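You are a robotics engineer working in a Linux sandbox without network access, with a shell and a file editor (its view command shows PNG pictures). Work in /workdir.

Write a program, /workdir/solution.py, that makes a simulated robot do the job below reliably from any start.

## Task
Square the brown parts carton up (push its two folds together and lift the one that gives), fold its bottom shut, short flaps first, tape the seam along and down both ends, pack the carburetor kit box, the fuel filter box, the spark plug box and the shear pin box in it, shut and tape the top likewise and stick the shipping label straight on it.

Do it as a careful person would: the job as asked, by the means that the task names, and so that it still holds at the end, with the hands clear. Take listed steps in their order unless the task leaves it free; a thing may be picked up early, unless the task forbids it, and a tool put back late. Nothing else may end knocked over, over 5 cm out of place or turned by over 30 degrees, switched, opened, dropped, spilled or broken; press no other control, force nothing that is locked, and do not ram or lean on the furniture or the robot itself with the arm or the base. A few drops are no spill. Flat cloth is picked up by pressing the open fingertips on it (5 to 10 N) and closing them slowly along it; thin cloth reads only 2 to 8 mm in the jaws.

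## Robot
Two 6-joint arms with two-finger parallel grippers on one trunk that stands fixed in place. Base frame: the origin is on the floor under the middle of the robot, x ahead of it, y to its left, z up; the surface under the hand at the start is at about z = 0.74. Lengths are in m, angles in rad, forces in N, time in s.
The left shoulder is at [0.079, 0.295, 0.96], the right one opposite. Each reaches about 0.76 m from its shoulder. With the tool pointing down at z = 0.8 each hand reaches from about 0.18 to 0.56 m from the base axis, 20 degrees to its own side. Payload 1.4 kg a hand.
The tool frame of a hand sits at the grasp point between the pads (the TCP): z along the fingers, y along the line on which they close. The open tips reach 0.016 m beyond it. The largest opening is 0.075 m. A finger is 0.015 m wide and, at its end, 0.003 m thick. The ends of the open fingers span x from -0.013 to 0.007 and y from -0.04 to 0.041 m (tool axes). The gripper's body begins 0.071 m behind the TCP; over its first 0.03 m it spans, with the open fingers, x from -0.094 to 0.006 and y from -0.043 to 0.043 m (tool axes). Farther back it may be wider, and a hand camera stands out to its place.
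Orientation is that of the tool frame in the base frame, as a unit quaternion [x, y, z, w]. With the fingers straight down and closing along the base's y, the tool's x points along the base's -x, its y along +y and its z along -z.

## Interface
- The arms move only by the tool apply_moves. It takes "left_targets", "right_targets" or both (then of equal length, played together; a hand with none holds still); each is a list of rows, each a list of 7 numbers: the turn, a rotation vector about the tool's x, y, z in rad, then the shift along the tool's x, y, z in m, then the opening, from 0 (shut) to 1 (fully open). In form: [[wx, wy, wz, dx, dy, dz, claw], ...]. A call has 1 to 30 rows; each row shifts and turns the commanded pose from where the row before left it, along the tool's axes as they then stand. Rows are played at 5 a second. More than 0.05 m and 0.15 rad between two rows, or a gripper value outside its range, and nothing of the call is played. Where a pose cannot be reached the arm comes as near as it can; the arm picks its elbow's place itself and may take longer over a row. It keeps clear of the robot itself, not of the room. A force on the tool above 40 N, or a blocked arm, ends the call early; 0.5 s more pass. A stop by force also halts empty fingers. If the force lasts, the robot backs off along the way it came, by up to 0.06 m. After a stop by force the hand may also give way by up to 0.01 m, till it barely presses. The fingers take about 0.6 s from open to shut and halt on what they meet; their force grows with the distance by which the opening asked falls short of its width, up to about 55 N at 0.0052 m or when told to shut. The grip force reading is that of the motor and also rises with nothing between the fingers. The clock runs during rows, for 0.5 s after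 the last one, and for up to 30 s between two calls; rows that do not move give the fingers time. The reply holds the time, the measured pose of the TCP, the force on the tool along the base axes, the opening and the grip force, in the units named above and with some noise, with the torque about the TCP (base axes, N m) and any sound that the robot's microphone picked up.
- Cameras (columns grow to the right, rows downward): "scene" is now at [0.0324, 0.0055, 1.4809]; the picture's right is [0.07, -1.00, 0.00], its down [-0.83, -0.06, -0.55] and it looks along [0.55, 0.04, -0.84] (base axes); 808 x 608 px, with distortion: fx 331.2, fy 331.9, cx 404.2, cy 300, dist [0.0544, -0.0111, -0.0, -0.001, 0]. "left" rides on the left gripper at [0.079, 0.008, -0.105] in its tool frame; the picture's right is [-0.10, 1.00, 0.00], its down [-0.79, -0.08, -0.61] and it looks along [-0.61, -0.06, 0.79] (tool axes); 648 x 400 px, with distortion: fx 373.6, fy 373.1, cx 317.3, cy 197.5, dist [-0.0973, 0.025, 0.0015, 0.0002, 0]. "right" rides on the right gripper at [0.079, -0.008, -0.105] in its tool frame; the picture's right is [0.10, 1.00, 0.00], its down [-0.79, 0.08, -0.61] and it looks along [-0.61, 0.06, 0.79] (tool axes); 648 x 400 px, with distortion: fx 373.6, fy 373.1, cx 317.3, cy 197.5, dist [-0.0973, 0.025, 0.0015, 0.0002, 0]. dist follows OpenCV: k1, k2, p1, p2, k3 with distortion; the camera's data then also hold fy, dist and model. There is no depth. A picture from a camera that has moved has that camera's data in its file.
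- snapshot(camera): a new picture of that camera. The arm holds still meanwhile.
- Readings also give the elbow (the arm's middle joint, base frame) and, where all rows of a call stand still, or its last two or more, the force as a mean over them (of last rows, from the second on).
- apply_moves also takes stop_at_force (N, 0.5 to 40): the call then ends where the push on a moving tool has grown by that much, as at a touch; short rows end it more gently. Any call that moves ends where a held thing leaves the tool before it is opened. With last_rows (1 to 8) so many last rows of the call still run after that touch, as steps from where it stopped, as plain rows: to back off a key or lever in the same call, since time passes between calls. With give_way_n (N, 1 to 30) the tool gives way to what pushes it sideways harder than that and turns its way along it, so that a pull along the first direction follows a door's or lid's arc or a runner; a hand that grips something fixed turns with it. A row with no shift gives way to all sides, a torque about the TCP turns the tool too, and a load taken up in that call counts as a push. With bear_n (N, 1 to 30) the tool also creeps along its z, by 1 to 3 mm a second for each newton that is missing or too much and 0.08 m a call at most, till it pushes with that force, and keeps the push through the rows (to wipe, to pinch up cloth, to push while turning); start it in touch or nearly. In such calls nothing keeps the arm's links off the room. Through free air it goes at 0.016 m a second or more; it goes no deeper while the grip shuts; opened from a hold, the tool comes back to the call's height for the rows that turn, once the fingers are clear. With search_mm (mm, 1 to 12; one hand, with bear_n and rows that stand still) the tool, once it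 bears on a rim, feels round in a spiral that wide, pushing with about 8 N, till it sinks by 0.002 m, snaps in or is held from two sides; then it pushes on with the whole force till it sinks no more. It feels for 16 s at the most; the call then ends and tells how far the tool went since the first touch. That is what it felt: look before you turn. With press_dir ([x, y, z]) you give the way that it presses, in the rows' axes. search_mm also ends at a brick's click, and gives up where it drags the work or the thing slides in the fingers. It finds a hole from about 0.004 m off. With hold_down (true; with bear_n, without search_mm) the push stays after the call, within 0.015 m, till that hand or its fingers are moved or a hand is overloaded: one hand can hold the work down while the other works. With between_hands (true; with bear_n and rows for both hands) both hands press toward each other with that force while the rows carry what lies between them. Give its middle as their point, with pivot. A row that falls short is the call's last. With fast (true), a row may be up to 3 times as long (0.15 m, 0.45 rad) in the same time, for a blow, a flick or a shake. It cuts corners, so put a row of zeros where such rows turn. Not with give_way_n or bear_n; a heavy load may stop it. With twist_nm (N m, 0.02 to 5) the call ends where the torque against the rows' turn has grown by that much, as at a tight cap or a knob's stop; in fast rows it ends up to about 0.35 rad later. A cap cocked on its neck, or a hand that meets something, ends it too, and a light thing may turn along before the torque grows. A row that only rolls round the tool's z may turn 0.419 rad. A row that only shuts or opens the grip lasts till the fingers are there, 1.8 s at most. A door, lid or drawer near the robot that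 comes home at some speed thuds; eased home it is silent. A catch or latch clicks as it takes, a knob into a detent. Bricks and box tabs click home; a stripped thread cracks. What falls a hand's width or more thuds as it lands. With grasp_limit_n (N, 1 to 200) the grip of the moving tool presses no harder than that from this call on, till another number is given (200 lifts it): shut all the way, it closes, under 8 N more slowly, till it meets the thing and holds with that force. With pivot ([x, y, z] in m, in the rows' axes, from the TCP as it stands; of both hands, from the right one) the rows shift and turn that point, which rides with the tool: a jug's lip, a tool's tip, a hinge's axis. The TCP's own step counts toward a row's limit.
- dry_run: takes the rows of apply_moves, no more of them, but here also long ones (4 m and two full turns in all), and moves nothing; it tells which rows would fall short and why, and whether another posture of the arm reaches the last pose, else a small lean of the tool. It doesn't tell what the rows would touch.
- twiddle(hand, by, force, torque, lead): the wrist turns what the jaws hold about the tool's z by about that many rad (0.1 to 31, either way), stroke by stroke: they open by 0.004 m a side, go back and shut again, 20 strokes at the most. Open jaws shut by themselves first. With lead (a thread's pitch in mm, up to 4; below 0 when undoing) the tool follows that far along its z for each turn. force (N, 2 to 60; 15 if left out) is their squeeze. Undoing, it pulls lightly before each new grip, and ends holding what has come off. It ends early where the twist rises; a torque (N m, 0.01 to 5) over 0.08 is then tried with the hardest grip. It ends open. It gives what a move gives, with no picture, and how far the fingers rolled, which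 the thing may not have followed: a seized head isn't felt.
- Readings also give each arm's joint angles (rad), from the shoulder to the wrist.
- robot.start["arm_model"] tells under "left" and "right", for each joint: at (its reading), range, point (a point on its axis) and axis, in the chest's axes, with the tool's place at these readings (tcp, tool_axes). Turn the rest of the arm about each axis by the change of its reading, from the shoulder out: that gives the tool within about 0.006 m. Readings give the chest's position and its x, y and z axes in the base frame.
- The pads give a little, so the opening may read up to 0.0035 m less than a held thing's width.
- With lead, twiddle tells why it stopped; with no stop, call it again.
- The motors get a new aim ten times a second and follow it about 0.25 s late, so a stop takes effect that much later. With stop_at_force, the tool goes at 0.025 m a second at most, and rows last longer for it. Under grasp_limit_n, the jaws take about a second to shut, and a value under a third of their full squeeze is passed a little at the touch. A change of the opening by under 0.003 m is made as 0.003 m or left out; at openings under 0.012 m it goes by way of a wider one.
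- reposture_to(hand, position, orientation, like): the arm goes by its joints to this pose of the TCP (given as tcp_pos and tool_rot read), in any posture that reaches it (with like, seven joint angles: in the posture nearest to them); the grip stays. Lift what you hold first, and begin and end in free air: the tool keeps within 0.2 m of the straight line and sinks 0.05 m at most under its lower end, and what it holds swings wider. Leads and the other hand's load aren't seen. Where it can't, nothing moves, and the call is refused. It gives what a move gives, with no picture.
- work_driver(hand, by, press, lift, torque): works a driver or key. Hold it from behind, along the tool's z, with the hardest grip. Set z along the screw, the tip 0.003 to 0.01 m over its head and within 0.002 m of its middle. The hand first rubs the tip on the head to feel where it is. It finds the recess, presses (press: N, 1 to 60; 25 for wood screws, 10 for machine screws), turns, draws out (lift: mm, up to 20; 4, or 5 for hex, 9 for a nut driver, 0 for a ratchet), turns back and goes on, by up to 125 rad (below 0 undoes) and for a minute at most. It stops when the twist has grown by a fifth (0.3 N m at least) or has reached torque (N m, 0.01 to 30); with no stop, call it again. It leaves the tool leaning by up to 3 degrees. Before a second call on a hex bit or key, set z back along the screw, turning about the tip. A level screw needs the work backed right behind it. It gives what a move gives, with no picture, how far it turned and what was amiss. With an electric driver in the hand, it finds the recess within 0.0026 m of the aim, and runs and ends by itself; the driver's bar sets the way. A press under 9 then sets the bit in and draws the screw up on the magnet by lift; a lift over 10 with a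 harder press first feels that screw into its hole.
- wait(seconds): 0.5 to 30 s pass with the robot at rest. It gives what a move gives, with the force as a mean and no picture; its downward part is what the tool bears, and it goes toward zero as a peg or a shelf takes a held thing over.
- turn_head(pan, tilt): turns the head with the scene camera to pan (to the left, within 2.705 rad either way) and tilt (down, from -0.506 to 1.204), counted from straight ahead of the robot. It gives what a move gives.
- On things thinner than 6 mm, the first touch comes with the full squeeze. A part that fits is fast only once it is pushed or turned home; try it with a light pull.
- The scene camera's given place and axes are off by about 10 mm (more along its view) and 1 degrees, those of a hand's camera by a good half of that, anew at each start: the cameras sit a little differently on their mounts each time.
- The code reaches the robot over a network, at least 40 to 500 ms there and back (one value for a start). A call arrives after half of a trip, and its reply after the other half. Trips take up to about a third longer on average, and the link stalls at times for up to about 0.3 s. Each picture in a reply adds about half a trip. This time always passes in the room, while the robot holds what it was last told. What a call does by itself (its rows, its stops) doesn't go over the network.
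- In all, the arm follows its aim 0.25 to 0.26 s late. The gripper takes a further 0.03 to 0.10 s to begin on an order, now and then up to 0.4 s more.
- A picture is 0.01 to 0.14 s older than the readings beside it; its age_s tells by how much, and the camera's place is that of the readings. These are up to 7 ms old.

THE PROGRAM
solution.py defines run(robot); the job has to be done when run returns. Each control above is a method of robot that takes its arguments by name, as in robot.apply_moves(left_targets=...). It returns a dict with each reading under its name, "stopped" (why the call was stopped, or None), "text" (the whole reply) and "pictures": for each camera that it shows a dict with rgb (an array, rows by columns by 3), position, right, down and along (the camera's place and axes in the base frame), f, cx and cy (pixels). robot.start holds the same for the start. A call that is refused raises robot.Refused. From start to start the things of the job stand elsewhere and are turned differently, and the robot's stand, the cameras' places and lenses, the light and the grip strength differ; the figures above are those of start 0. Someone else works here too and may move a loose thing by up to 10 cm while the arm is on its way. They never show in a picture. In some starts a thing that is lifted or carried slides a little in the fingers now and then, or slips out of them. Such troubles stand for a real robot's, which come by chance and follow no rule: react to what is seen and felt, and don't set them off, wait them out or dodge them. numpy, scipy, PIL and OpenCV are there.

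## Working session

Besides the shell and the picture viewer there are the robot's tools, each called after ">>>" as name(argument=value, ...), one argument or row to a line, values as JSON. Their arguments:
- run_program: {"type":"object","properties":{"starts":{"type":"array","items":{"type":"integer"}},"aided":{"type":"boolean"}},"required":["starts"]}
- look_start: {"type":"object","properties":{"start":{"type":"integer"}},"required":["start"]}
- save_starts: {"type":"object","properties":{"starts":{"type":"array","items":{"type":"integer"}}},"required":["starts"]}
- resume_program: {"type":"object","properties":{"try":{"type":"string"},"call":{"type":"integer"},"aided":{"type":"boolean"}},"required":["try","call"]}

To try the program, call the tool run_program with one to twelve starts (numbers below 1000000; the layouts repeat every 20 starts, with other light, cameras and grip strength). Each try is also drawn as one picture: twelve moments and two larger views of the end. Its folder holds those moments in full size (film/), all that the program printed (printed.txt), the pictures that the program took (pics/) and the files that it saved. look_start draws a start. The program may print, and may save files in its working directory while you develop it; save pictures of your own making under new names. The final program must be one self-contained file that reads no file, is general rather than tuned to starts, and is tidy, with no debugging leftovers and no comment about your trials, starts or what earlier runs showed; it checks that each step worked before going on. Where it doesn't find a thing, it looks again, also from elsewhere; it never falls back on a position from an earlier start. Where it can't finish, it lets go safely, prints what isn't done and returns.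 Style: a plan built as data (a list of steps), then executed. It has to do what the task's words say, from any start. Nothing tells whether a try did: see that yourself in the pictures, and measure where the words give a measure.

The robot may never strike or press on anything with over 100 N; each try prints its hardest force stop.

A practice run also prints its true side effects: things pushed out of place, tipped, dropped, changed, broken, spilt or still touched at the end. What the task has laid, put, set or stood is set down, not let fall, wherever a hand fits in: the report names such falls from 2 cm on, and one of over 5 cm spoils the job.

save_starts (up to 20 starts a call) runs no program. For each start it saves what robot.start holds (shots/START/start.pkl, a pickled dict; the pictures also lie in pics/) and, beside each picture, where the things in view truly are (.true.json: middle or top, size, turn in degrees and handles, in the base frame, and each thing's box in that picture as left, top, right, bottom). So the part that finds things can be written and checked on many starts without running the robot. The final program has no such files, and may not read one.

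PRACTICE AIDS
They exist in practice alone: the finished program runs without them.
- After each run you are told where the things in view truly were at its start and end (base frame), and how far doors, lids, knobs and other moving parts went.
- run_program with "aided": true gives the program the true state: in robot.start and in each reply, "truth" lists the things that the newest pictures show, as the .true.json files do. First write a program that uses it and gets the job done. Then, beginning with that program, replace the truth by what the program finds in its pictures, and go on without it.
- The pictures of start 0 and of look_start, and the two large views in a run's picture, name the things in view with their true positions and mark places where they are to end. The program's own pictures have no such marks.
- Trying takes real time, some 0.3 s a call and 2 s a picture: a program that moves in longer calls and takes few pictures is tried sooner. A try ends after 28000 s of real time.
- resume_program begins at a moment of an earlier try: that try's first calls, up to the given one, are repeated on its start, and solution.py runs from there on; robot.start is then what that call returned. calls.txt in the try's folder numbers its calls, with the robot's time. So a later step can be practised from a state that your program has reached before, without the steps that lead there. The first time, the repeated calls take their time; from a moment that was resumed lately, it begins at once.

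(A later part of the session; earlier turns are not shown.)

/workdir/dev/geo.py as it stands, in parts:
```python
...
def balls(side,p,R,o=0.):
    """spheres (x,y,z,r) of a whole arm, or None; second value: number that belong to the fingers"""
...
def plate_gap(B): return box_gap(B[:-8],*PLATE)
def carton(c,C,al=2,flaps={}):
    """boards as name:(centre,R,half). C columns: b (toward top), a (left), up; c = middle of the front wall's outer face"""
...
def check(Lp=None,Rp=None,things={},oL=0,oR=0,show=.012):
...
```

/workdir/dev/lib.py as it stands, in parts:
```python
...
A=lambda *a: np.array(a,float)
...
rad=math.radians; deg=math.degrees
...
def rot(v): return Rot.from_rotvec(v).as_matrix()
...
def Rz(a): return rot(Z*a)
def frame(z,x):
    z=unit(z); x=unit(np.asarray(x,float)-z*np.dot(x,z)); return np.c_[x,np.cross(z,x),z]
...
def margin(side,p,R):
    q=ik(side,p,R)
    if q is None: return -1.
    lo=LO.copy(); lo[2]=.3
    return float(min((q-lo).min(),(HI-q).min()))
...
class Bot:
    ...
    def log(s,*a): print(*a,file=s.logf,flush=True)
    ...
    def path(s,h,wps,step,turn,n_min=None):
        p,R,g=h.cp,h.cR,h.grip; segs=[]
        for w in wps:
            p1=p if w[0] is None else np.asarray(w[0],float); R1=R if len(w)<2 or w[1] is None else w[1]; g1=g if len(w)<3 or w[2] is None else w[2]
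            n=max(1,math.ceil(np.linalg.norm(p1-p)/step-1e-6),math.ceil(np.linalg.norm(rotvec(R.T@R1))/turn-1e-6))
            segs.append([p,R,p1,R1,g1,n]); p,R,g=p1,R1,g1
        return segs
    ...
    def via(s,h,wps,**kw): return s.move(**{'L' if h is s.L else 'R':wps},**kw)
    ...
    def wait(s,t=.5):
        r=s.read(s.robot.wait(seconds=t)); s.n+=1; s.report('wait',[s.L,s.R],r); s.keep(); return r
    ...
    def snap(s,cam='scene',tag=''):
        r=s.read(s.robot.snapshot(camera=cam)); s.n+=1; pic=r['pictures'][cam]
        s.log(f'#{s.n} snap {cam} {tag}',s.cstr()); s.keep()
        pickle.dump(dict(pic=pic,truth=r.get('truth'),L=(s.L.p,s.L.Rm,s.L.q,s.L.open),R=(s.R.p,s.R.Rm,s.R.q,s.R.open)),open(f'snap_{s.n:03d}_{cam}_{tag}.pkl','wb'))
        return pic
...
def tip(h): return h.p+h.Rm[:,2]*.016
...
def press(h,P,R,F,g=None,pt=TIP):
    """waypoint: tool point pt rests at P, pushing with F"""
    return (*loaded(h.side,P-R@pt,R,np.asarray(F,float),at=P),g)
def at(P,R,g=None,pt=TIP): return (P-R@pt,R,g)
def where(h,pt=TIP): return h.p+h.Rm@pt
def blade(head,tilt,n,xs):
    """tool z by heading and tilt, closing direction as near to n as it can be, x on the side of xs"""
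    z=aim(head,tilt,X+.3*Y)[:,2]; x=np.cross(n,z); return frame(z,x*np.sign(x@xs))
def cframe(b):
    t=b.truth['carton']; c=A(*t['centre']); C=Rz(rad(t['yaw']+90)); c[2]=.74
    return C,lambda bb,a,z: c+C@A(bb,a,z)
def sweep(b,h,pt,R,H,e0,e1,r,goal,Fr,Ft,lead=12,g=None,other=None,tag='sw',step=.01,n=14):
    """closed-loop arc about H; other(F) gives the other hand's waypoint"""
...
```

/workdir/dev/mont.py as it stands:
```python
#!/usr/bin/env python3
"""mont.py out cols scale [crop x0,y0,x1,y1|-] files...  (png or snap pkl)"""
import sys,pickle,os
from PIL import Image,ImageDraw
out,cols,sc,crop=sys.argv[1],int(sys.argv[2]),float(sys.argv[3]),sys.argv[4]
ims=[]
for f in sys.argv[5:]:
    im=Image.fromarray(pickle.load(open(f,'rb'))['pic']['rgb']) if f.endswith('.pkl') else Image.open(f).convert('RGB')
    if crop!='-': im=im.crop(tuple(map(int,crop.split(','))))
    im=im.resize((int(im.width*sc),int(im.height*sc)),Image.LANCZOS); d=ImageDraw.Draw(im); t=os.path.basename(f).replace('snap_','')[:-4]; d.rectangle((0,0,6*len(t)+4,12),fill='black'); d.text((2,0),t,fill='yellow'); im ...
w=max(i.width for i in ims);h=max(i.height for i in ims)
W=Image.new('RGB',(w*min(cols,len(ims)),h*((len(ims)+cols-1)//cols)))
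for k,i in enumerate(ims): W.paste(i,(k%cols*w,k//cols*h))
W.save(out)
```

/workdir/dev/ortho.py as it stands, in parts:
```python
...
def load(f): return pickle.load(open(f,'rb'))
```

>>> resume_program(
  try="018_start8",
  call=5,
  aided=true,
)

```text
start 8: the program ran to its end; ended at 54 s after 30 calls; force stops 0; side effects: parcel is still touched; parcel right bottom is still touched; parcel back bottom is still touched; picture: runs/026_start8/film.png
truly, at the start (base frame, m): brown parts carton middle [0.43, 0.015, 0.742], turned -90.0 degrees; carburetor kit box middle [0.516, 0.378, 0.757], turned -5.0 degrees; brown parts carton inside top [0.383, 0.015, 0.818], turned -90.0 degrees; fuel filter box middle [0.53, 0.284, 0.761], turned -42.0 degrees; spark plug box middle [0.313, 0.286, 0.753], turned 172.0 degrees; shear pin box middle [0.327, 0.404, 0.755], turned -26.0 degrees; shipping label middle [0.6, -0.305, 0.815], turned -90.0 degrees; brown parts carton back bottom flap middle [0.339, -0.135, 0.751], turned to 0.0 degrees (shut 90.0, open 0.0); brown parts carton front bottom flap middle [0.339, 0.015, 0.742], turned to 0.0 degrees (shut 90.0, open 0.0); brown parts carton left bottom flap middle [0.343, 0.045, 0.748], turned to 0.0 degrees (shut 90.0, open 0.0); brown parts carton back wall middle [0.43, -0.135, 0.751], turned to 178.0 degrees (shut 90.0, open 0.0); brown parts carton left wall middle [0.43, 0.045, 0.748], turned to 2.0 degrees (shut 90.0, open 0.0); brown parts carton left top flap middle [0.517, 0.045, 0.748], turned to 0.0 degrees (shut 90.0, open 0.0); brown parts carton back top flap middle [0.521, -0.135, 0.751], turned to 0.0 degrees (shut 90.0, open 0.0); brown parts carton front top flap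 middle [0.521, 0.015, 0.742], turned to 0.0 degrees (shut 90.0, open 0.0)
truly, at the end (base frame, m): brown parts carton middle [0.432, 0.06, 0.792], turned -87.0 degrees; carburetor kit box middle [0.516, 0.378, 0.757], turned -5.0 degrees; brown parts carton inside top [0.386, 0.026, 0.862], turned -87.0 degrees; fuel filter box middle [0.53, 0.284, 0.761], turned -42.0 degrees; spark plug box middle [0.313, 0.286, 0.753], turned 172.0 degrees; shear pin box middle [0.327, 0.404, 0.755], turned -26.0 degrees; shipping label middle [0.6, -0.305, 0.815], turned -90.0 degrees; brown parts carton right bottom flap middle [0.353, -0.115, 0.745], turned to -0.1 degrees (shut 90.0, open 0.0); brown parts carton back bottom flap middle [0.36, -0.106, 0.813], turned to -44.9 degrees (shut 90.0, open 0.0); brown parts carton left wall middle [0.431, 0.08, 0.835], turned to 21.6 degrees (shut 90.0, open 0.0); brown parts carton left bottom flap middle [0.344, 0.075, 0.835], turned to 0.0 degrees (shut 90.0, open 0.0); brown parts carton back wall middle [0.439, -0.091, 0.789], turned to 158.4 degrees (shut 90.0, open 0.0); brown parts carton right wall middle [0.44, -0.112, 0.745], turned to 21.6 degrees (shut 90.0, open 0.0); brown parts carton front bottom flap middle [0.341, 0.055, 0.792], turned to 0.0 degrees (shut 90.0, open 0.0); brown parts carton left top flap middle [0.518, 0.084, 0.835], turned to 0.0 degrees (shut 90.0, open 0.0); brown parts carton front top flap middle [0.523, 0.064, 0.792], turned to 0.0 degrees (shut 90.0, open 0.0)
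truly, parts that move: brown parts carton back bottom flap turns from 90 (shut) to 0 (open) degrees: 0 at the start, -96 to 0.4 on the way, -44.9 at the end; brown parts carton front bottom flap turns from 90 (shut) to 0 (open) degrees: 0 at the start, 0 to 0 on the way, 0 at the end; brown parts carton left bottom flap turns from 90 (shut) to 0 (open) degrees: 0 at the start, 0 to 0 on the way, 0 at the end; brown parts carton back wall turns from 90 (shut) to 0 (open) degrees: 178 at the start, 158.4 to 178 on the way, 158.4 at the end; brown parts carton left wall turns from 90 (shut) to 0 (open) degrees: 2 at the start, 2 to 21.6 on the way, 21.6 at the end; brown parts carton left top flap turns from 90 (shut) to 0 (open) degrees: 0 at the start, 0 to 0 on the way, 0 at the end; brown parts carton back top flap turns from 90 (shut) to 0 (open) degrees: 0 at the start, 0 to 0 on the way, 0 at the end; brown parts carton front top flap turns from 90 (shut) to 0 (open) degrees: 0 at the start, 0 to 0 on the way, 0 at the end
```

```bash
cd /workdir; d=$(dev/last); cat $d/log.txt; ls $d/pics/*.png; cat $d/calls.txt | cut -c1-80 | tail -2
```

```text
resumed /workdir/runs/018_start8/state.pkl 8.1 8.2 0.0008
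#1  L 430,-41,784 e-2,2,2 F-5,3,2 o0 R 295,-82,800 e-1,-5,-1 F-1,-3,1 o74   | C[430,76,742]y-90t0 lw2.0
#2 down L 431,-42,770 e26,-49,91 F3,-2,19 o0 R 298,-75,777 e2,1,16 F-5,-2,16 o74   | C[431,73,745]y-90t2 lw2.0
#3 slide L 428,-43,771 e51,-51,85 F2,0,18 o0 R 329,-75,782 e-16,-4,-7 F-6,-2,2 o75   | C[431,73,745]y-90t2 lw2.0
0.0053866242770521655 -0.1261292449456251
#4 sw L 429,-43,771 e45,-51,85 F5,-2,18 o0 R 334,-78,797 e-36,-17,-34 F-6,-1,-6 o75   | C[429,72,745]y-89t2 bbf-10 lw2.0
    felt [4.8 0.4 5.4] 6.5 16 74
#5 sw L 428,-44,770 e49,-52,85 F6,-2,17 o0 R 338,-83,807 e-40,-21,-39 F-6,-1,-7 o75   | C[427,70,745]y-87t2 bbf-18 lw2.0
    felt [4.6 0.7 7. ] 6.5 25 73
#6 sw L 429,-45,771 e53,-53,85 F3,0,19 o0 R 343,-84,816 e-43,-22,-41 F-9,-2,-6 o75   | C[426,70,745]y-87t2 bbf-26 lw2.0
    felt [5.5 0.8 6. ] 6.5 32 73
#7 sw L 429,-45,770 e54,-53,85 F4,-1,17 o0 R 347,-85,822 e-45,-21,-42 F-8,-2,-4 o75   | C[426,70,745]y-86t2 bbf-31 lw2.0
    felt [6.2 0.8 5.3] 6.5 38 74
#8 sw L 429,-45,770 e55,-53,85 F1,1,19 o0 R 352,-86,828 e-47,-21,-40 F-10,-2,-5 o75   | C[425,70,745]y-86t2 bbf-36 lw2.0
    felt [7.  0.9 3.4] 6.5 44 74
#9 sw L 428,-44,770 e54,-52,84 F6,-2,17 o0 R 354,-86,830 e-49,-20,-40 F-10,0,-2 o75   | C[425,70,745]y-86t2 bbf-40 lw2.0
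    felt [7.8 0.8 1.7] 6.5 46 75
#10 sw L 428,-44,770 e58,-53,84 F6,-2,18 o0 R 366,-84,838 e-45,-19,-39 F-8,-1,-1 o75   | C[425,70,745]y-86t2 bbf-52 lw2.0
    felt [7.8 1.2 1.7] 7.5 58 73
#11 sw L 428,-44,770 e58,-53,84 F6,-1,17 o0 R 390,-83,852 e-32,-16,-27 F-7,-4,-2 o75   | C[425,70,745]y-86t2 bbf-76 lw2.0
    felt [4.7 0.8 1.8] 7.5 80 75
#12 sw L 429,-45,771 e57,-53,85 F2,0,18 o0 R 414,-82,854 e-26,-10,-16 F-8,-5,0 o75   | C[425,70,745]y-86t2 bbf-96 lw2.0
    felt [ 4.7  0.5 -1.3] 7.5 98 77
#13 snap right  C[425,70,745]y-86t2 bbf-96 lw2.0
#14  L 433,-43,771 e28,-50,85 F-1,0,18 o0 R 309,-145,912 e3,1,0 F2,4,0 o74   | C[425,70,745]y-86t2 bbf-47 lw2.0
#15 snap scene  C[425,70,745]y-86t2 bbf-47 lw2.0
#16 pin R 298,-102,782 e-1,-2,1 F-2,-1,4 o0   | C[425,70,745]y-86t2 bbf-47 lw2.0
#17 pin R 331,-92,759 e71,59,59 F-5,0,23 o0   | C[425,70,745]y-86t2 bbf-49 lw2.0
#18 over L 382,182,808 e5,-1,3 F-1,0,2 o75   | C[425,70,745]y-86t2 bbf-49 lw2.0
#19 snap scene  C[425,70,745]y-86t2 bbf-49 lw2.0
#20 down L 380,182,782 e3,0,16 F-4,2,10 o75   | C[425,70,745]y-86t2 bbf-49 lw2.0
#21 slide L 378,145,786 e1,5,-1 F1,1,1 o75   | C[425,70,745]y-86t2 bbf-49 lw2.0
#22 snap left  C[425,70,745]y-86t2 bbf-49 lw2.0
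0.005827568803580263 0.09634722115280005
#23 sw L 380,141,810 e-3,21,-19 F0,6,-2 o75 R 331,-88,761 e70,41,54 F0,-3,19 o0   | C[425,69,757]y-86t8 bbf-47 lw8.2
    felt [ 0.4 -6.2 -1.1] 4 8 208
#24 sw L 380,136,832 e-3,21,-20 F-1,6,-4 o75 R 331,-88,761 e69,39,54 F-1,-3,18 o0   | C[426,67,768]y-86t14 bbf-47 lw14
    felt [ 0.1 -5.6  0.1] 4 14 207
#25 sw L 381,128,853 e-2,20,-20 F-1,6,-7 o75 R 331,-88,761 e69,38,54 F-1,-4,18 o0   | C[426,63,779]y-86t21 bbf-47 lw21
    felt [-0.1 -5.   0.7] 4 20 206
#26 sw L 383,125,857 e0,26,-36 F-1,6,-10 o75 R 331,-88,762 e69,37,55 F-3,-5,19 o0   | C[427,63,782]y-86t22 bbf-47 lw21
    felt [-0.6 -4.6  5.3] 4 22 206
#27 sw L 384,124,861 e0,29,-40 F4,7,-10 o75 R 332,-88,763 e69,35,55 F-4,-6,19 o0   | C[429,62,785]y-87t22 bbf-46 lw21
    felt [-0.9 -5.2  5.8] 5 23 206
#28 sw L 386,122,867 e2,32,-42 F2,6,-9 o75 R 332,-88,764 e69,34,56 F-6,-6,20 o0   | C[430,61,788]y-87t23 bbf-45 lw22
    felt [-1.1 -5.9  6.3] 6 24 206
#29 sw L 388,120,872 e4,35,-46 F2,8,-10 o75 R 333,-88,766 e70,31,57 F-6,-9,20 o0   | C[432,60,792]y-87t24 bbf-45 lw22
    felt [-1.3 -6.8  6.4] 7 26 207
#30 snap scene  C[432,60,792]y-87t24 bbf-45 lw22
/workdir/runs/026_start8/pics/006_scene.png
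/workdir/runs/026_start8/pics/022_right.png
/workdir/runs/026_start8/pics/025_scene.png
/workdir/runs/026_start8/pics/030_scene.png
/workdir/runs/026_start8/pics/033_left.png
/workdir/runs/026_start8/pics/043_scene.png
34 54.0 s apply_moves
35 54.0 s snapshot
```

```bash
cd /workdir; d=$(dev/last); python dev/mont.py pics/a.png 2 2 250,130,650,400 $d/pics/030_scene.png $d/pics/043_scene.png; python dev/mont.py pics/b.png 2 1 - $d/pics/033_left.png $d/film/10*.png  $d/film/11*.png $d/pics/022_right.png
```

```text
(no output)
```

View /workdir/pics/a.png

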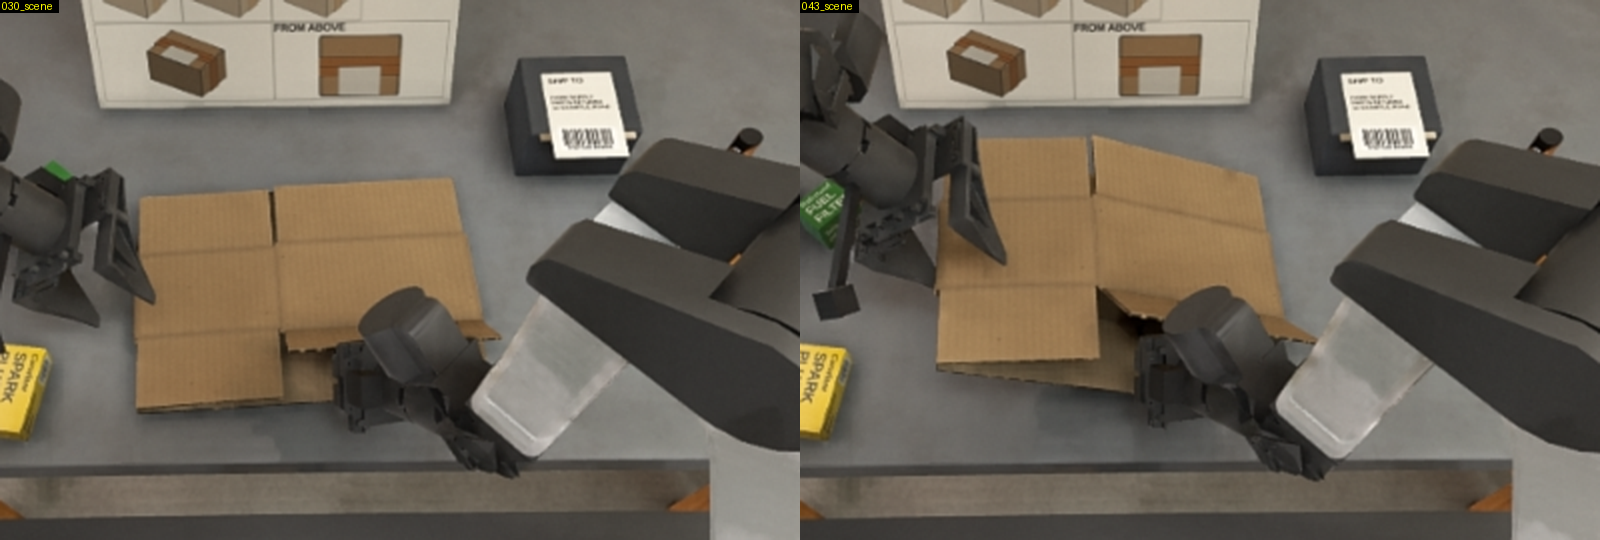

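View /workdir/pics/b.png

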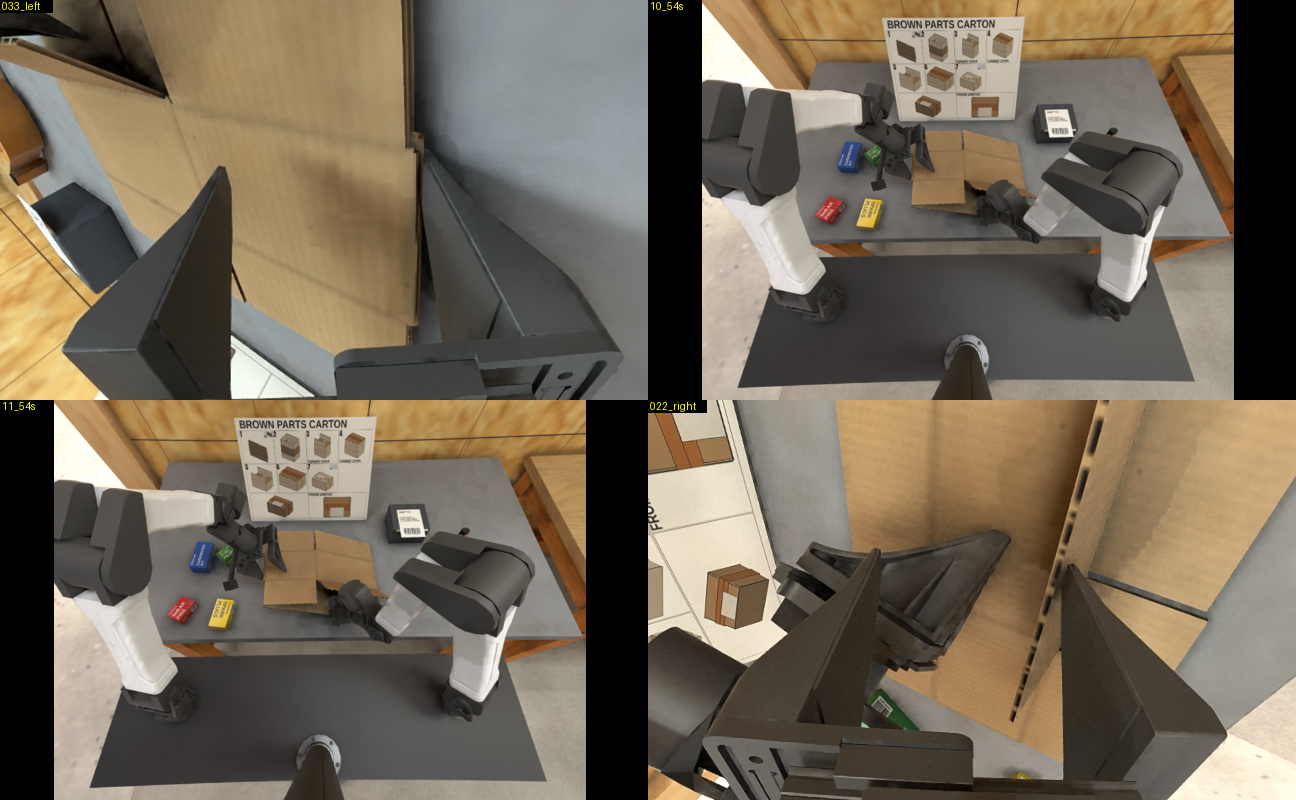

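```bash
cd /workdir
sed -n 18,24p runs/026_start8/calls.txt
cat > /tmp/t.py <<'E'
import sys; sys.path.insert(0,'/workdir/dev')
from geo import *
c=A(.425,.07,.74); C=Rz(rad(4)); W=lambda b,a,z:c+C@A(b,a,z)
def cart(al,fl):
    Cn=C@rot(X*rad(al)); p1=W(0,-.105,.0037)
    return carton(p1+Cn@A(0,.105,-.0037),Cn,-0+al,fl)
for head in (0,15,30):
  for a0 in (-.19,-.22):
    RP=C@blade(head,42,X+.4*Z,-Y); Q=W(-.10,a0,.006)
    for al in (20,60,90,110): print(head,a0,al,check(None,at(Q,RP),cart(al,dict(bb=-47)),show=.006))
E
python - <<'E'
import sys; sys.path.insert(0,'/workdir/dev')
from geo import *
c=A(.425,.07,.74); C=np.eye(3)
for s in (1,-1):
    Cn=C@rot(X*rad(60)*s); p1=c+A(0,-.105,.0037)
    print({k:v[0].round(3) for k,v in carton(p1+Cn@A(0,.105,-.0037),Cn,60).items() if len(k)>2})
E
python /tmp/t.py
```

```text
18 28.4 s snapshot
19 32.1 s apply_moves
20 32.1 s snapshot
21 34.2 s apply_moves
22 38.2 s apply_moves
23 41.9 s apply_moves
24 41.9 s snapshot
{'front': array([0.425, 0.019, 0.834]), 'right': array([ 0.425, -0.11 ,  0.742]), 'back': array([ 0.425, -0.134,  0.836]), 'left': array([ 0.425, -0.005,  0.927])}
{'front': array([0.425, 0.016, 0.652]), 'right': array([0.425, 0.001, 0.81 ]), 'back': array([0.425, 0.094, 0.784]), 'left': array([0.425, 0.109, 0.626])}
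0 -0.19 20 R m0.48 pl30 tb45 rb(f):0
0 -0.19 60 R m0.48 pl30 tb45 rb(f):0
0 -0.19 90 R m0.48 pl30 tb45 fb:2 fb(f):-7 rb(f):0
0 -0.19 110 R m0.48 pl30 tb45 fb:1 fb(f):-7 rb(f):0
0 -0.22 20 R m0.38 pl32 tb45 rb(f):0
0 -0.22 60 R m0.38 pl32 tb45 rb(f):0
0 -0.22 90 R m0.38 pl32 tb45 rb(f):0
0 -0.22 110 R m0.38 pl32 tb45 fb:1 fb(f):1 rb(f):0
15 -0.19 20 R m0.35 pl37 tb47 rb(f):-0
15 -0.19 60 R m0.35 pl37 tb47 rb(f):-0
15 -0.19 90 R m0.35 pl37 tb47 rb(f):-0
15 -0.19 110 R m0.35 pl37 tb47 fb:5 fb(f):-2 rb(f):-0
15 -0.22 20 R m0.26 pl39 tb47 rb(f):-0
15 -0.22 60 R m0.26 pl39 tb47 rb(f):-0
15 -0.22 90 R m0.26 pl39 tb47 rb(f):-0
15 -0.22 110 R m0.26 pl39 tb47 rb(f):-0
30 -0.19 20 R m0.28 pl51 tb50 rb(f):-1
30 -0.19 60 R m0.28 pl51 tb50 rb(f):-1
30 -0.19 90 R m0.28 pl51 tb50 rb(f):-1
30 -0.19 110 R m0.28 pl51 tb50 fb:1 fb(f):-3 rb(f):-1
30 -0.22 20 R m0.21 pl52 tb50 rb(f):-1
30 -0.22 60 R m0.21 pl52 tb50 rb(f):-1
30 -0.22 90 R m0.21 pl52 tb50 rb(f):-1
30 -0.22 110 R m0.21 pl52 tb50 rb(f):-1
```

```bash
cd /workdir; cat > solution.py <<'E'
import sys; sys.path.insert(0,'/workdir/dev')
from geo import *
def run(robot):
    b=Bot(robot); L,R=b.L,b.R
    C,W=cframe(b); PL=tip(L); RL=L.Rm
    RP=C@blade(25,42,X+.4*Z,-Y); Q=W(-.095,-.205,0)
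    b.via(R,[at(W(-.14,-.22,.12),RP,0),at(W(-.128,-.205,.03),RP,0)],tag='pin')
    b.via(R,[at(Q+Z*.015,RP),at(Q,RP),press(R,Q+Z*.004,RP,(0,0,-15))],step=.01,tag='pin')
    PR=tip(R); RL2=C@blade(-90,38,A(0,-.87,.5),-X); pl=A(0,-.0375*np.sign(RL2[:,1]@A(0,-.87,.5)),.016)
    b.via(L,[at(PL+Z*.01,RL),at(PL+A(0,.05,.08),RL),at(W(-.0,.135,.06),RL2,1,pl),at(W(-.0,.135,.03),RL2,1,pl)],tag='over')
    b.via(L,[at(W(-.0,.135,-.012),RL2,1,pl),at(W(-.0,.135,-.010),RL2,1,pl)],step=.01,tag='down')
    z0=where(L,pl)[2]-.74
    b.via(L,[at(W(-.0,.11,z0-.005),RL2,1,pl),press(L,W(-.0,.11,z0),RL2,C@A(0,-6,-3),1,pl)],step=.006,tag='slide')
    a1=(C.T@(where(L,pl)-W(0,0,0)))[1]; b.log(z0,a1); H=W(-.0,a1-.21,z0)
    sweep(b,L,pl,RL2,H,C[:,1],Z,.21,92,4,2,lead=9,g=1,other=lambda F:press(R,PR,RP,A(-.6*F[0],-.6*F[1],-15)),n=14)
    b.snap('scene')
    P=where(L,pl); b.via(L,[at(P+A(0,.05,.01),RL2,1,pl),at(P+A(0,.2,.04),RL2,1,pl)],step=.01); b.wait(2)
    b.snap('scene')
E
```

```text
(no output)
```

>>> resume_program(
  try="026_start8",
  call=20,
  aided=true,
)

```text
start 8: the program ran to its end; ended at 67 s after 20 calls; force stops 0; side effects: parcel right bottom is still touched; picture: runs/027_start8/film.png
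truly, at the start (base frame, m): brown parts carton middle [0.43, 0.015, 0.742], turned -90.0 degrees; carburetor kit box middle [0.516, 0.378, 0.757], turned -5.0 degrees; brown parts carton inside top [0.383, 0.015, 0.818], turned -90.0 degrees; fuel filter box middle [0.53, 0.284, 0.761], turned -42.0 degrees; spark plug box middle [0.313, 0.286, 0.753], turned 172.0 degrees; shear pin box middle [0.327, 0.404, 0.755], turned -26.0 degrees; shipping label middle [0.6, -0.305, 0.815], turned -90.0 degrees; brown parts carton back bottom flap middle [0.339, -0.135, 0.751], turned to 0.0 degrees (shut 90.0, open 0.0); brown parts carton front bottom flap middle [0.339, 0.015, 0.742], turned to 0.0 degrees (shut 90.0, open 0.0); brown parts carton left bottom flap middle [0.343, 0.045, 0.748], turned to 0.0 degrees (shut 90.0, open 0.0); brown parts carton back wall middle [0.43, -0.135, 0.751], turned to 178.0 degrees (shut 90.0, open 0.0); brown parts carton left wall middle [0.43, 0.045, 0.748], turned to 2.0 degrees (shut 90.0, open 0.0); brown parts carton left top flap middle [0.517, 0.045, 0.748], turned to 0.0 degrees (shut 90.0, open 0.0); brown parts carton back top flap middle [0.521, -0.135, 0.751], turned to 0.0 degrees (shut 90.0, open 0.0); brown parts carton front top flap middle [0.521, 0.015, 0.742], turned to 0.0 degrees (shut 90.0, open 0.0)
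truly, at the end (base frame, m): brown parts carton middle [0.429, 0.061, 0.786], turned -87.0 degrees; carburetor kit box middle [0.516, 0.378, 0.757], turned -5.0 degrees; brown parts carton inside top [0.384, 0.026, 0.856], turned -87.0 degrees; fuel filter box middle [0.53, 0.284, 0.761], turned -42.0 degrees; spark plug box middle [0.313, 0.286, 0.753], turned 172.0 degrees; shear pin box middle [0.327, 0.404, 0.755], turned -26.0 degrees; shipping label middle [0.6, -0.305, 0.815], turned -90.0 degrees; brown parts carton right bottom flap middle [0.352, -0.115, 0.742], turned to -0.0 degrees (shut 90.0, open 0.0); brown parts carton back bottom flap middle [0.36, -0.107, 0.815], turned to -47.4 degrees (shut 90.0, open 0.0); brown parts carton right wall middle [0.439, -0.11, 0.742], turned to 24.9 degrees (shut 90.0, open 0.0); brown parts carton back wall middle [0.438, -0.091, 0.79], turned to 155.1 degrees (shut 90.0, open 0.0); brown parts carton left wall middle [0.428, 0.08, 0.834], turned to 24.9 degrees (shut 90.0, open 0.0); brown parts carton left top flap middle [0.515, 0.085, 0.834], turned to 0.0 degrees (shut 90.0, open 0.0); brown parts carton back top flap middle [0.529, -0.085, 0.79], turned to 0.0 degrees (shut 90.0, open 0.0); brown parts carton left bottom flap middle [0.34, 0.075, 0.834], turned to 0.0 degrees (shut 90.0, open 0.0); brown parts carton front bottom flap middle [0.338, 0.055, 0.786], turned to 0.0 degrees (shut 90.0, open 0.0)
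truly, parts that move: brown parts carton back bottom flap turns from 90 (shut) to 0 (open) degrees: 0 at the start, -96 to 0.4 on the way, -47.4 at the end; brown parts carton front bottom flap turns from 90 (shut) to 0 (open) degrees: 0 at the start, 0 to 0 on the way, 0 at the end; brown parts carton left bottom flap turns from 90 (shut) to 0 (open) degrees: 0 at the start, 0 to 0 on the way, 0 at the end; brown parts carton back wall turns from 90 (shut) to 0 (open) degrees: 178 at the start, 89.1 to 178 on the way, 155.1 at the end; brown parts carton left wall turns from 90 (shut) to 0 (open) degrees: 2 at the start, 2 to 90.9 on the way, 24.9 at the end; brown parts carton left top flap turns from 90 (shut) to 0 (open) degrees: 0 at the start, 0 to 0 on the way, 0 at the end; brown parts carton back top flap turns from 90 (shut) to 0 (open) degrees: 0 at the start, 0 to 0 on the way, 0 at the end; brown parts carton front top flap turns from 90 (shut) to 0 (open) degrees: 0 at the start, 0 to 0 on the way, 0 at the end
```

```bash
cd /workdir; d=$(dev/last); cat $d/log.txt; ls $d/pics/*.png; cat $d/calls.txt | cut -c1-80 | tail -2; python dev/mont.py pics/a.png 2 2 250,80,650,400 $(ls $d/pics/*scene.png | tail -2)
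```

```text
resumed /workdir/runs/026_start8/state.pkl 32.1 32.1 0.0003
#1 pin R 304,-148,784 e2,1,2 F0,0,5 o0   | C[425,70,745]y-86t2 bbf-47 lw2.0
#2 pin R 334,-145,760 e64,40,51 F-5,-3,22 o0   | C[425,70,745]y-86t2 bbf-47 lw2.0
#3 over L 423,185,811 e6,0,6 F1,-1,3 o75   | C[425,70,745]y-86t2 bbf-47 lw2.0
#4 down L 420,185,782 e3,0,16 F-3,0,7 o75   | C[425,70,745]y-86t2 bbf-47 lw2.0
#5 slide L 418,148,785 e2,7,0 F2,0,0 o75   | C[425,70,745]y-86t2 bbf-47 lw2.0
0.005732470270389034 0.09687236716600131
#6 sw L 420,143,814 e-1,17,-16 F2,5,-4 o75 R 333,-142,761 e61,26,45 F-1,-2,16 o0   | C[426,68,760]y-86t10 bbf-47 lw9.8
    felt [-0.1 -3.8  0.1] 2 9 208
#7 sw L 421,136,842 e0,17,-17 F-3,6,-2 o75 R 333,-143,761 e61,25,45 F-2,-3,14 o0   | C[426,65,773]y-86t17 bbf-47 lw17
    felt [-0.5 -3.5  0.9] 2 17 208
#8 sw L 422,126,867 e0,17,-16 F-1,5,-3 o75 R 333,-142,761 e61,25,45 F0,-2,13 o0   | C[426,61,786]y-86t25 bbf-47 lw25
    felt [-0.1 -4.   0.1] 2 24 207
#9 sw L 422,111,891 e0,14,-15 F-4,4,-1 o75 R 333,-142,761 e61,25,45 F-1,-2,13 o0   | C[427,54,799]y-86t33 bbf-47 lw33
    felt [ 0.1 -3.3  0.4] 2 32 205
#10 sw L 423,94,908 e0,14,-18 F-4,3,-5 o75 R 333,-142,761 e61,25,45 F-3,-4,16 o0   | C[428,47,810]y-86t40 bbf-47 lw40
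    felt [-0.4 -2.5  1.7] 2 39 202
#11 sw L 426,74,928 e2,11,-14 F-1,2,-3 o75 R 334,-142,762 e61,26,45 F0,-2,13 o0   | C[430,37,819]y-87t47 bbf-47 lw47
    felt [-0.3 -2.1  1.9] 2 47 201
#12 sw L 424,50,950 e-1,8,-7 F-8,3,-3 o75 R 334,-143,762 e61,27,45 F-1,-2,15 o0   | C[429,24,830]y-85t56 bbf-47 lw56
    felt [ 0.1 -1.8  0.3] 2 56 203
#13 sw L 427,22,966 e0,8,-4 F-5,3,-2 o75 R 333,-142,761 e61,28,45 F0,-2,13 o0   | C[431,10,838]y-86t65 bbf-47 lw65
    felt [-0.2 -1.7 -0.5] 2 65 203
#14 sw L 430,-6,977 e0,8,0 F-6,5,-2 o75 R 333,-143,761 e62,29,45 F0,0,13 o0   | C[433,-5,844]y-87t74 bbf-47 lw74
    felt [-0.3 -1.8 -1.2] 2 74 203
#15 sw L 432,-35,981 e0,7,2 F-10,7,-3 o75 R 332,-144,761 e61,30,45 F1,0,13 o0   | C[434,-20,847]y-87t82 bbf-47 lw82
    felt [-0.  -2.  -1.8] 2 82 202
#16 sw L 434,-64,980 e1,6,4 F-11,8,-4 o75 R 334,-144,761 e63,32,46 F0,0,15 o0   | C[435,-36,849]y93t91 bbf-47 lw91
    felt [-0.3 -1.4 -1.9] 2 90 199
#17 snap scene  C[435,-36,849]y93t91 bbf-47 lw91 rw91
#18  L 435,136,1010 e1,0,-11 F1,0,-2 o75   | C[429,61,786]y-87t25 bbf-47 lw25 rw25
#19 wait L 435,137,1010 e1,0,-11 F0,0,-1 o75 R 334,-143,761 e63,33,46 F-1,-1,15 o0   | C[429,61,786]y-87t25 bbf-47 lw25 rw25
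#20 snap scene  C[429,61,786]y-87t25 bbf-47 lw25 rw25
/workdir/runs/027_start8/pics/026_scene.png
/workdir/runs/027_start8/pics/048_scene.png
/workdir/runs/027_start8/pics/052_scene.png
39 67.1 s wait
40 67.1 s snapshot
```

View /workdir/pics/a.png

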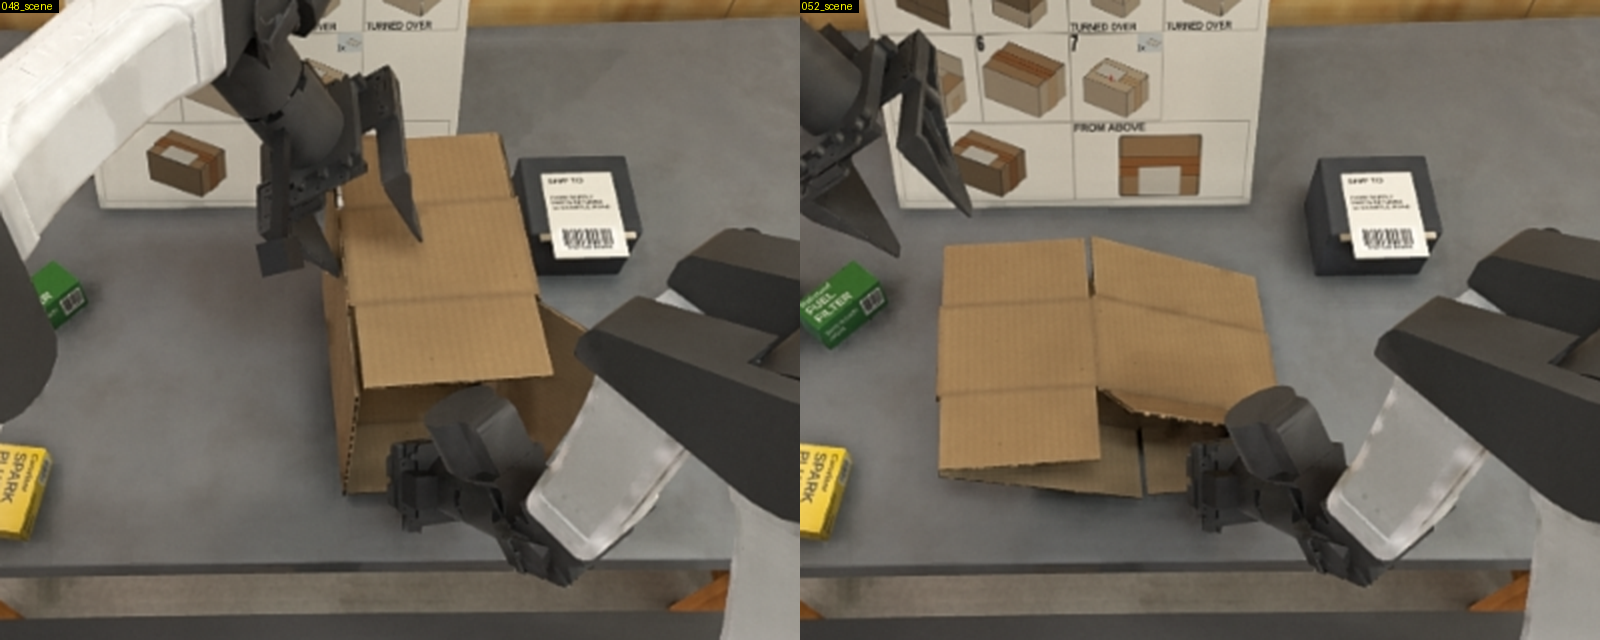

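```bash
cd /workdir
python - <<'E'
import pickle,json
s=pickle.load(open('/workdir/runs/027_start8/snap_020_scene_.pkl','rb'))
for t in s['truth']:
    if 'carton' not in t['name']: print(t)
import glob
for k in range(20):
    for f in glob.glob(f'/workdir/shots/{k}/pics/*.true.json'):
        g=[t for t in json.load(open(f))['things'] if 'gun' in t['name']]
        if g: print(k,{a:b for a,b in g[0].items() if a not in('name','box')}); break
E
ls runs/00[2-5]*/pics/*.png | head -40
```

```text
{'name': 'carburetor kit box', 'centre': [0.516, 0.378, 0.757], 'size': [0.1, 0.054, 0.034], 'yaw': -5.0, 'tilt': 0, 'foot_top_z': [0.74, 0.774]}
{'name': 'fuel filter box', 'centre': [0.53, 0.284, 0.761], 'size': [0.085, 0.042, 0.042], 'yaw': -42.0, 'tilt': 0, 'foot_top_z': [0.74, 0.782]}
{'name': 'spark plug box', 'centre': [0.313, 0.286, 0.753], 'size': [0.088, 0.05, 0.026], 'yaw': 172.0, 'tilt': 0, 'foot_top_z': [0.74, 0.766]}
{'name': 'shear pin box', 'centre': [0.327, 0.404, 0.755], 'size': [0.07, 0.045, 0.03], 'yaw': -26.0, 'tilt': 0, 'foot_top_z': [0.74, 0.77]}
{'name': 'shipping label', 'centre': [0.6, -0.305, 0.815], 'size': [0.076, 0.114, 0.0], 'yaw': -90.0, 'tilt': 0, 'foot_top_z': [0.814, 0.816]}
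0 {'centre': [0.379, -0.373, 0.769], 'size': [0.307, 0.125, 0.058], 'yaw': -5.0, 'tilt': 0, 'foot_top_z': [0.74, 0.798], 'handles': [[0.284, -0.381, 0.769]]}
1 {'centre': [0.489, -0.441, 0.769], 'size': [0.307, 0.125, 0.058], 'yaw': 2.0, 'tilt': 0, 'foot_top_z': [0.74, 0.798], 'handles': [[0.396, -0.462, 0.769]]}
2 {'centre': [0.433, -0.41, 0.769], 'size': [0.307, 0.125, 0.058], 'yaw': -2.0, 'tilt': 0, 'foot_top_z': [0.74, 0.798], 'handles': [[0.339, -0.424, 0.769]]}
4 {'centre': [0.424, -0.353, 0.769], 'size': [0.307, 0.125, 0.058], 'yaw': 1.0, 'tilt': 0, 'foot_top_z': [0.74, 0.798], 'handles': [[0.33, -0.371, 0.769]]}
5 {'centre': [0.439, -0.491, 0.769], 'size': [0.307, 0.125, 0.058], 'yaw': 2.0, 'tilt': 0, 'foot_top_z': [0.74, 0.798], 'handles': [[0.346, -0.512, 0.769]]}
10 {'centre': [0.328, -0.419, 0.769], 'size': [0.307, 0.125, 0.058], 'yaw': -6.0, 'tilt': 0, 'foot_top_z': [0.74, 0.798], 'handles': [[0.233, -0.426, 0.769]]}
11 {'centre': [0.379, -0.37, 0.769], 'size': [0.307, 0.125, 0.058], 'yaw': 2.0, 'tilt': 0, 'foot_top_z': [0.74, 0.798], 'handles': [[0.286, -0.391, 0.769]]}
18 {'centre': [0.437, -0.354, 0.769], 'size': [0.307, 0.125, 0.058], 'yaw': -23.0, 'tilt': 0, 'foot_top_z': [0.74, 0.798], 'handles': [[0.344, -0.333, 0.769]]}
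19 {'centre': [0.365, -0.438, 0.769], 'size': [0.307, 0.125, 0.058], 'yaw': 2.0, 'tilt': 0, 'foot_top_z': [0.74, 0.798], 'handles': [[0.273, -0.458, 0.769]]}
runs/002_start0/pics/000_left.png
runs/002_start0/pics/000_right.png
runs/002_start0/pics/000_scene.png
runs/002_start0/pics/012_scene.png
runs/003_start0/pics/000_left.png
runs/003_start0/pics/000_right.png
runs/003_start0/pics/000_scene.png
runs/003_start0/pics/003_right.png
runs/003_start0/pics/006_right.png
runs/003_start0/pics/008_right.png
runs/003_start0/pics/010_right.png
runs/003_start0/pics/013_right.png
runs/003_start0/pics/015_right.png
runs/003_start0/pics/017_right.png
runs/003_start0/pics/021_scene.png
runs/004_start0/pics/000_left.png
runs/004_start0/pics/000_right.png
runs/004_start0/pics/000_scene.png
runs/004_start0/pics/003_right.png
runs/004_start0/pics/006_right.png
runs/004_start0/pics/008_right.png
runs/004_start0/pics/011_right.png
runs/004_start0/pics/013_right.png
runs/004_start0/pics/016_right.png
runs/004_start0/pics/018_right.png
runs/004_start0/pics/020_right.png
runs/004_start0/pics/024_scene.png
runs/005_start8/pics/000_left.png
runs/005_start8/pics/000_right.png
runs/005_start8/pics/000_scene.png
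runs/005_start8/pics/006_scene.png
runs/005_start8/pics/009_scene.png
runs/005_start8/pics/012_scene.png
runs/005_start8/pics/015_scene.png
runs/005_start8/pics/018_scene.png
```

```bash
cd /workdir; python dev/mont.py pics/a.png 3 0.8 - runs/003_start0/pics/0{03,06,08}_right.png runs/004_start0/pics/0{03,06,08,11,13,16}_right.png
```

```text
(no output)
```

View /workdir/pics/a.png

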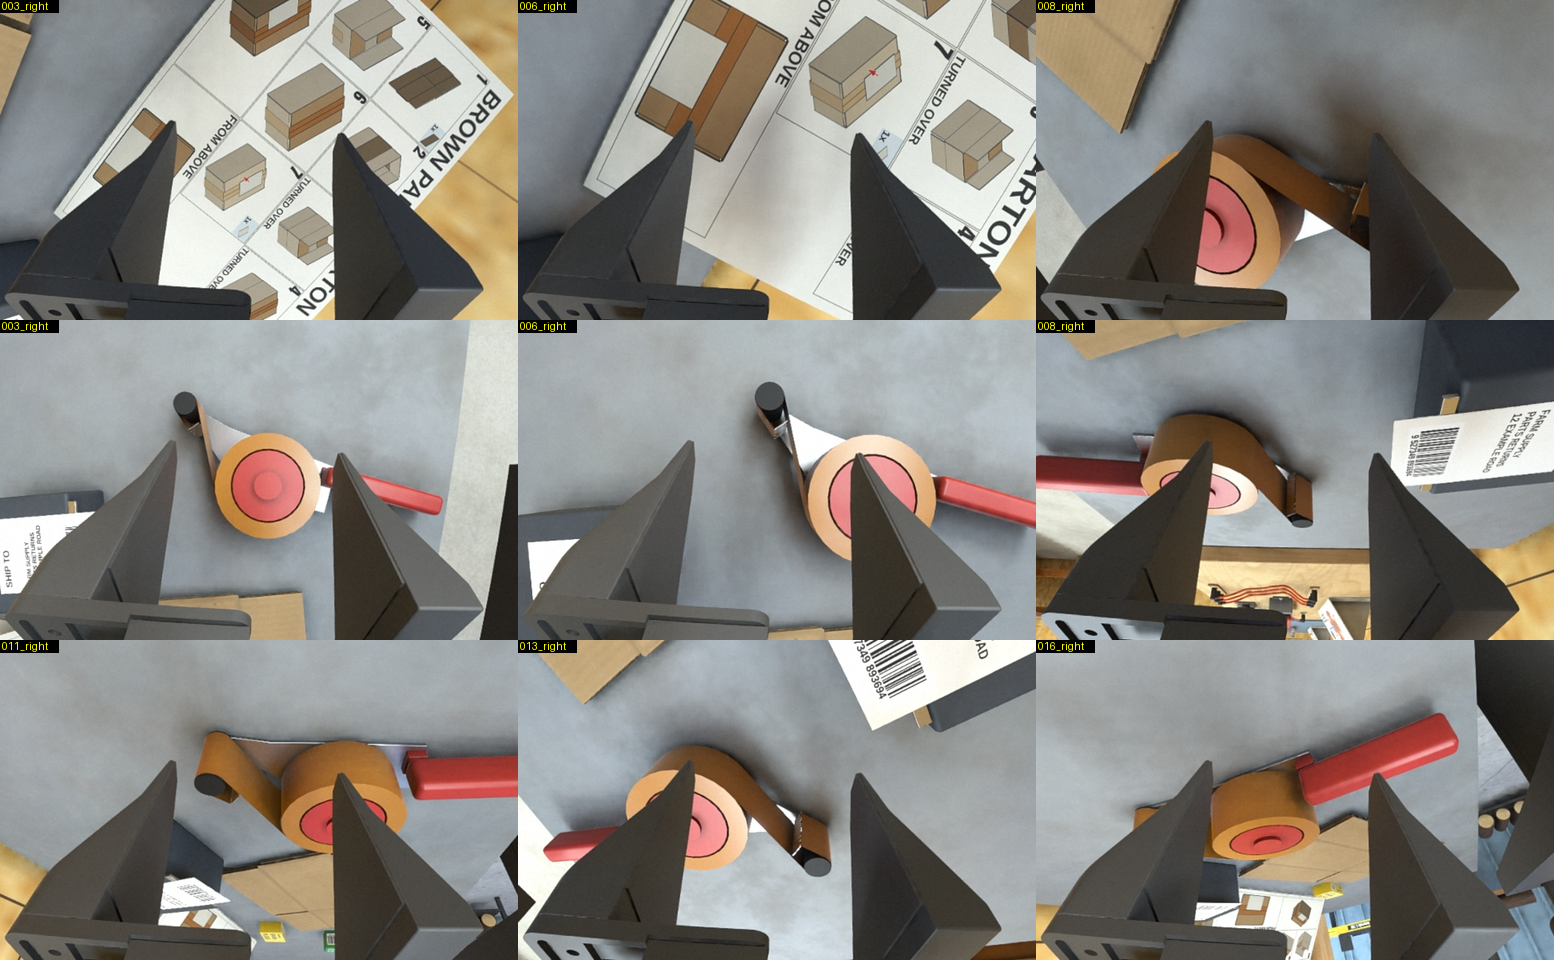

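```bash
cd /workdir; cat >> dev/geo.py <<'E'
ROLLER=A(.229,-.037,0)
def gun_grip(tau,u=None):
    """tool pose in the gun's frame"""
    t=rad(tau); R=frame(A(math.sin(t),0,-math.cos(t)),-X)
    u=np.interp(tau,[0,15,30,45],[-.003,.015,.032,.042]) if u is None else u
    return A(u,0,-.022)-R[:,2]*.016+(A(math.tan(t)*.0,0,0)),R
def gun_frame(sig,gam):
    g=rad(gam); f=Rz(rad(sig))@X; u=f*math.sin(g)-Z*math.cos(g); v=f*math.cos(g)+Z*math.sin(g)
    return np.c_[u,v,np.cross(u,v)]
def gun_tool(P,G,grip): return P+G@(grip[0]-ROLLER),G@grip[1]
E
cat > /tmp/t.py <<'E'
import sys; sys.path.insert(0,'/workdir/dev')
from geo import *
res=[]
for tau in (0,15,30,45):
  g=gun_grip(tau); best=[]
  for sig in range(-120,91,15):
   for x in (.32,.36,.40,.44):
    for y in (-.15,-.1,-.05,0,.05):
        f=Rz(rad(sig))@X; m=9; pl=9
        for top in (.921,.846):
            for s,dz,gam in ((.12,-.05,0),(.12,.012,5),(-.105,.012,20),(-.12,.0,55),(-.12,-.055,55),(-.12,-.055,30)):
                p,R=gun_tool(A(x,y,top+dz)+f*s,gun_frame(sig,gam),g); m=min(m,margin(-1,p,R))
                if m<0: break
                pl=min(pl,plate_gap(balls(-1,p,R,.022)[0]))
            if m<0: break
        if m>0: best.append((round(m,2),sig,x,y,round(pl*1e3)))
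  print(tau,len(best))
  for sig in sorted({b[1] for b in best}): print('   ',sorted([b for b in best if b[1]==sig and b[4]>20],reverse=True)[:5])
E
python /tmp/t.py
```

```text
0 0
15 0
30 0
45 0
```

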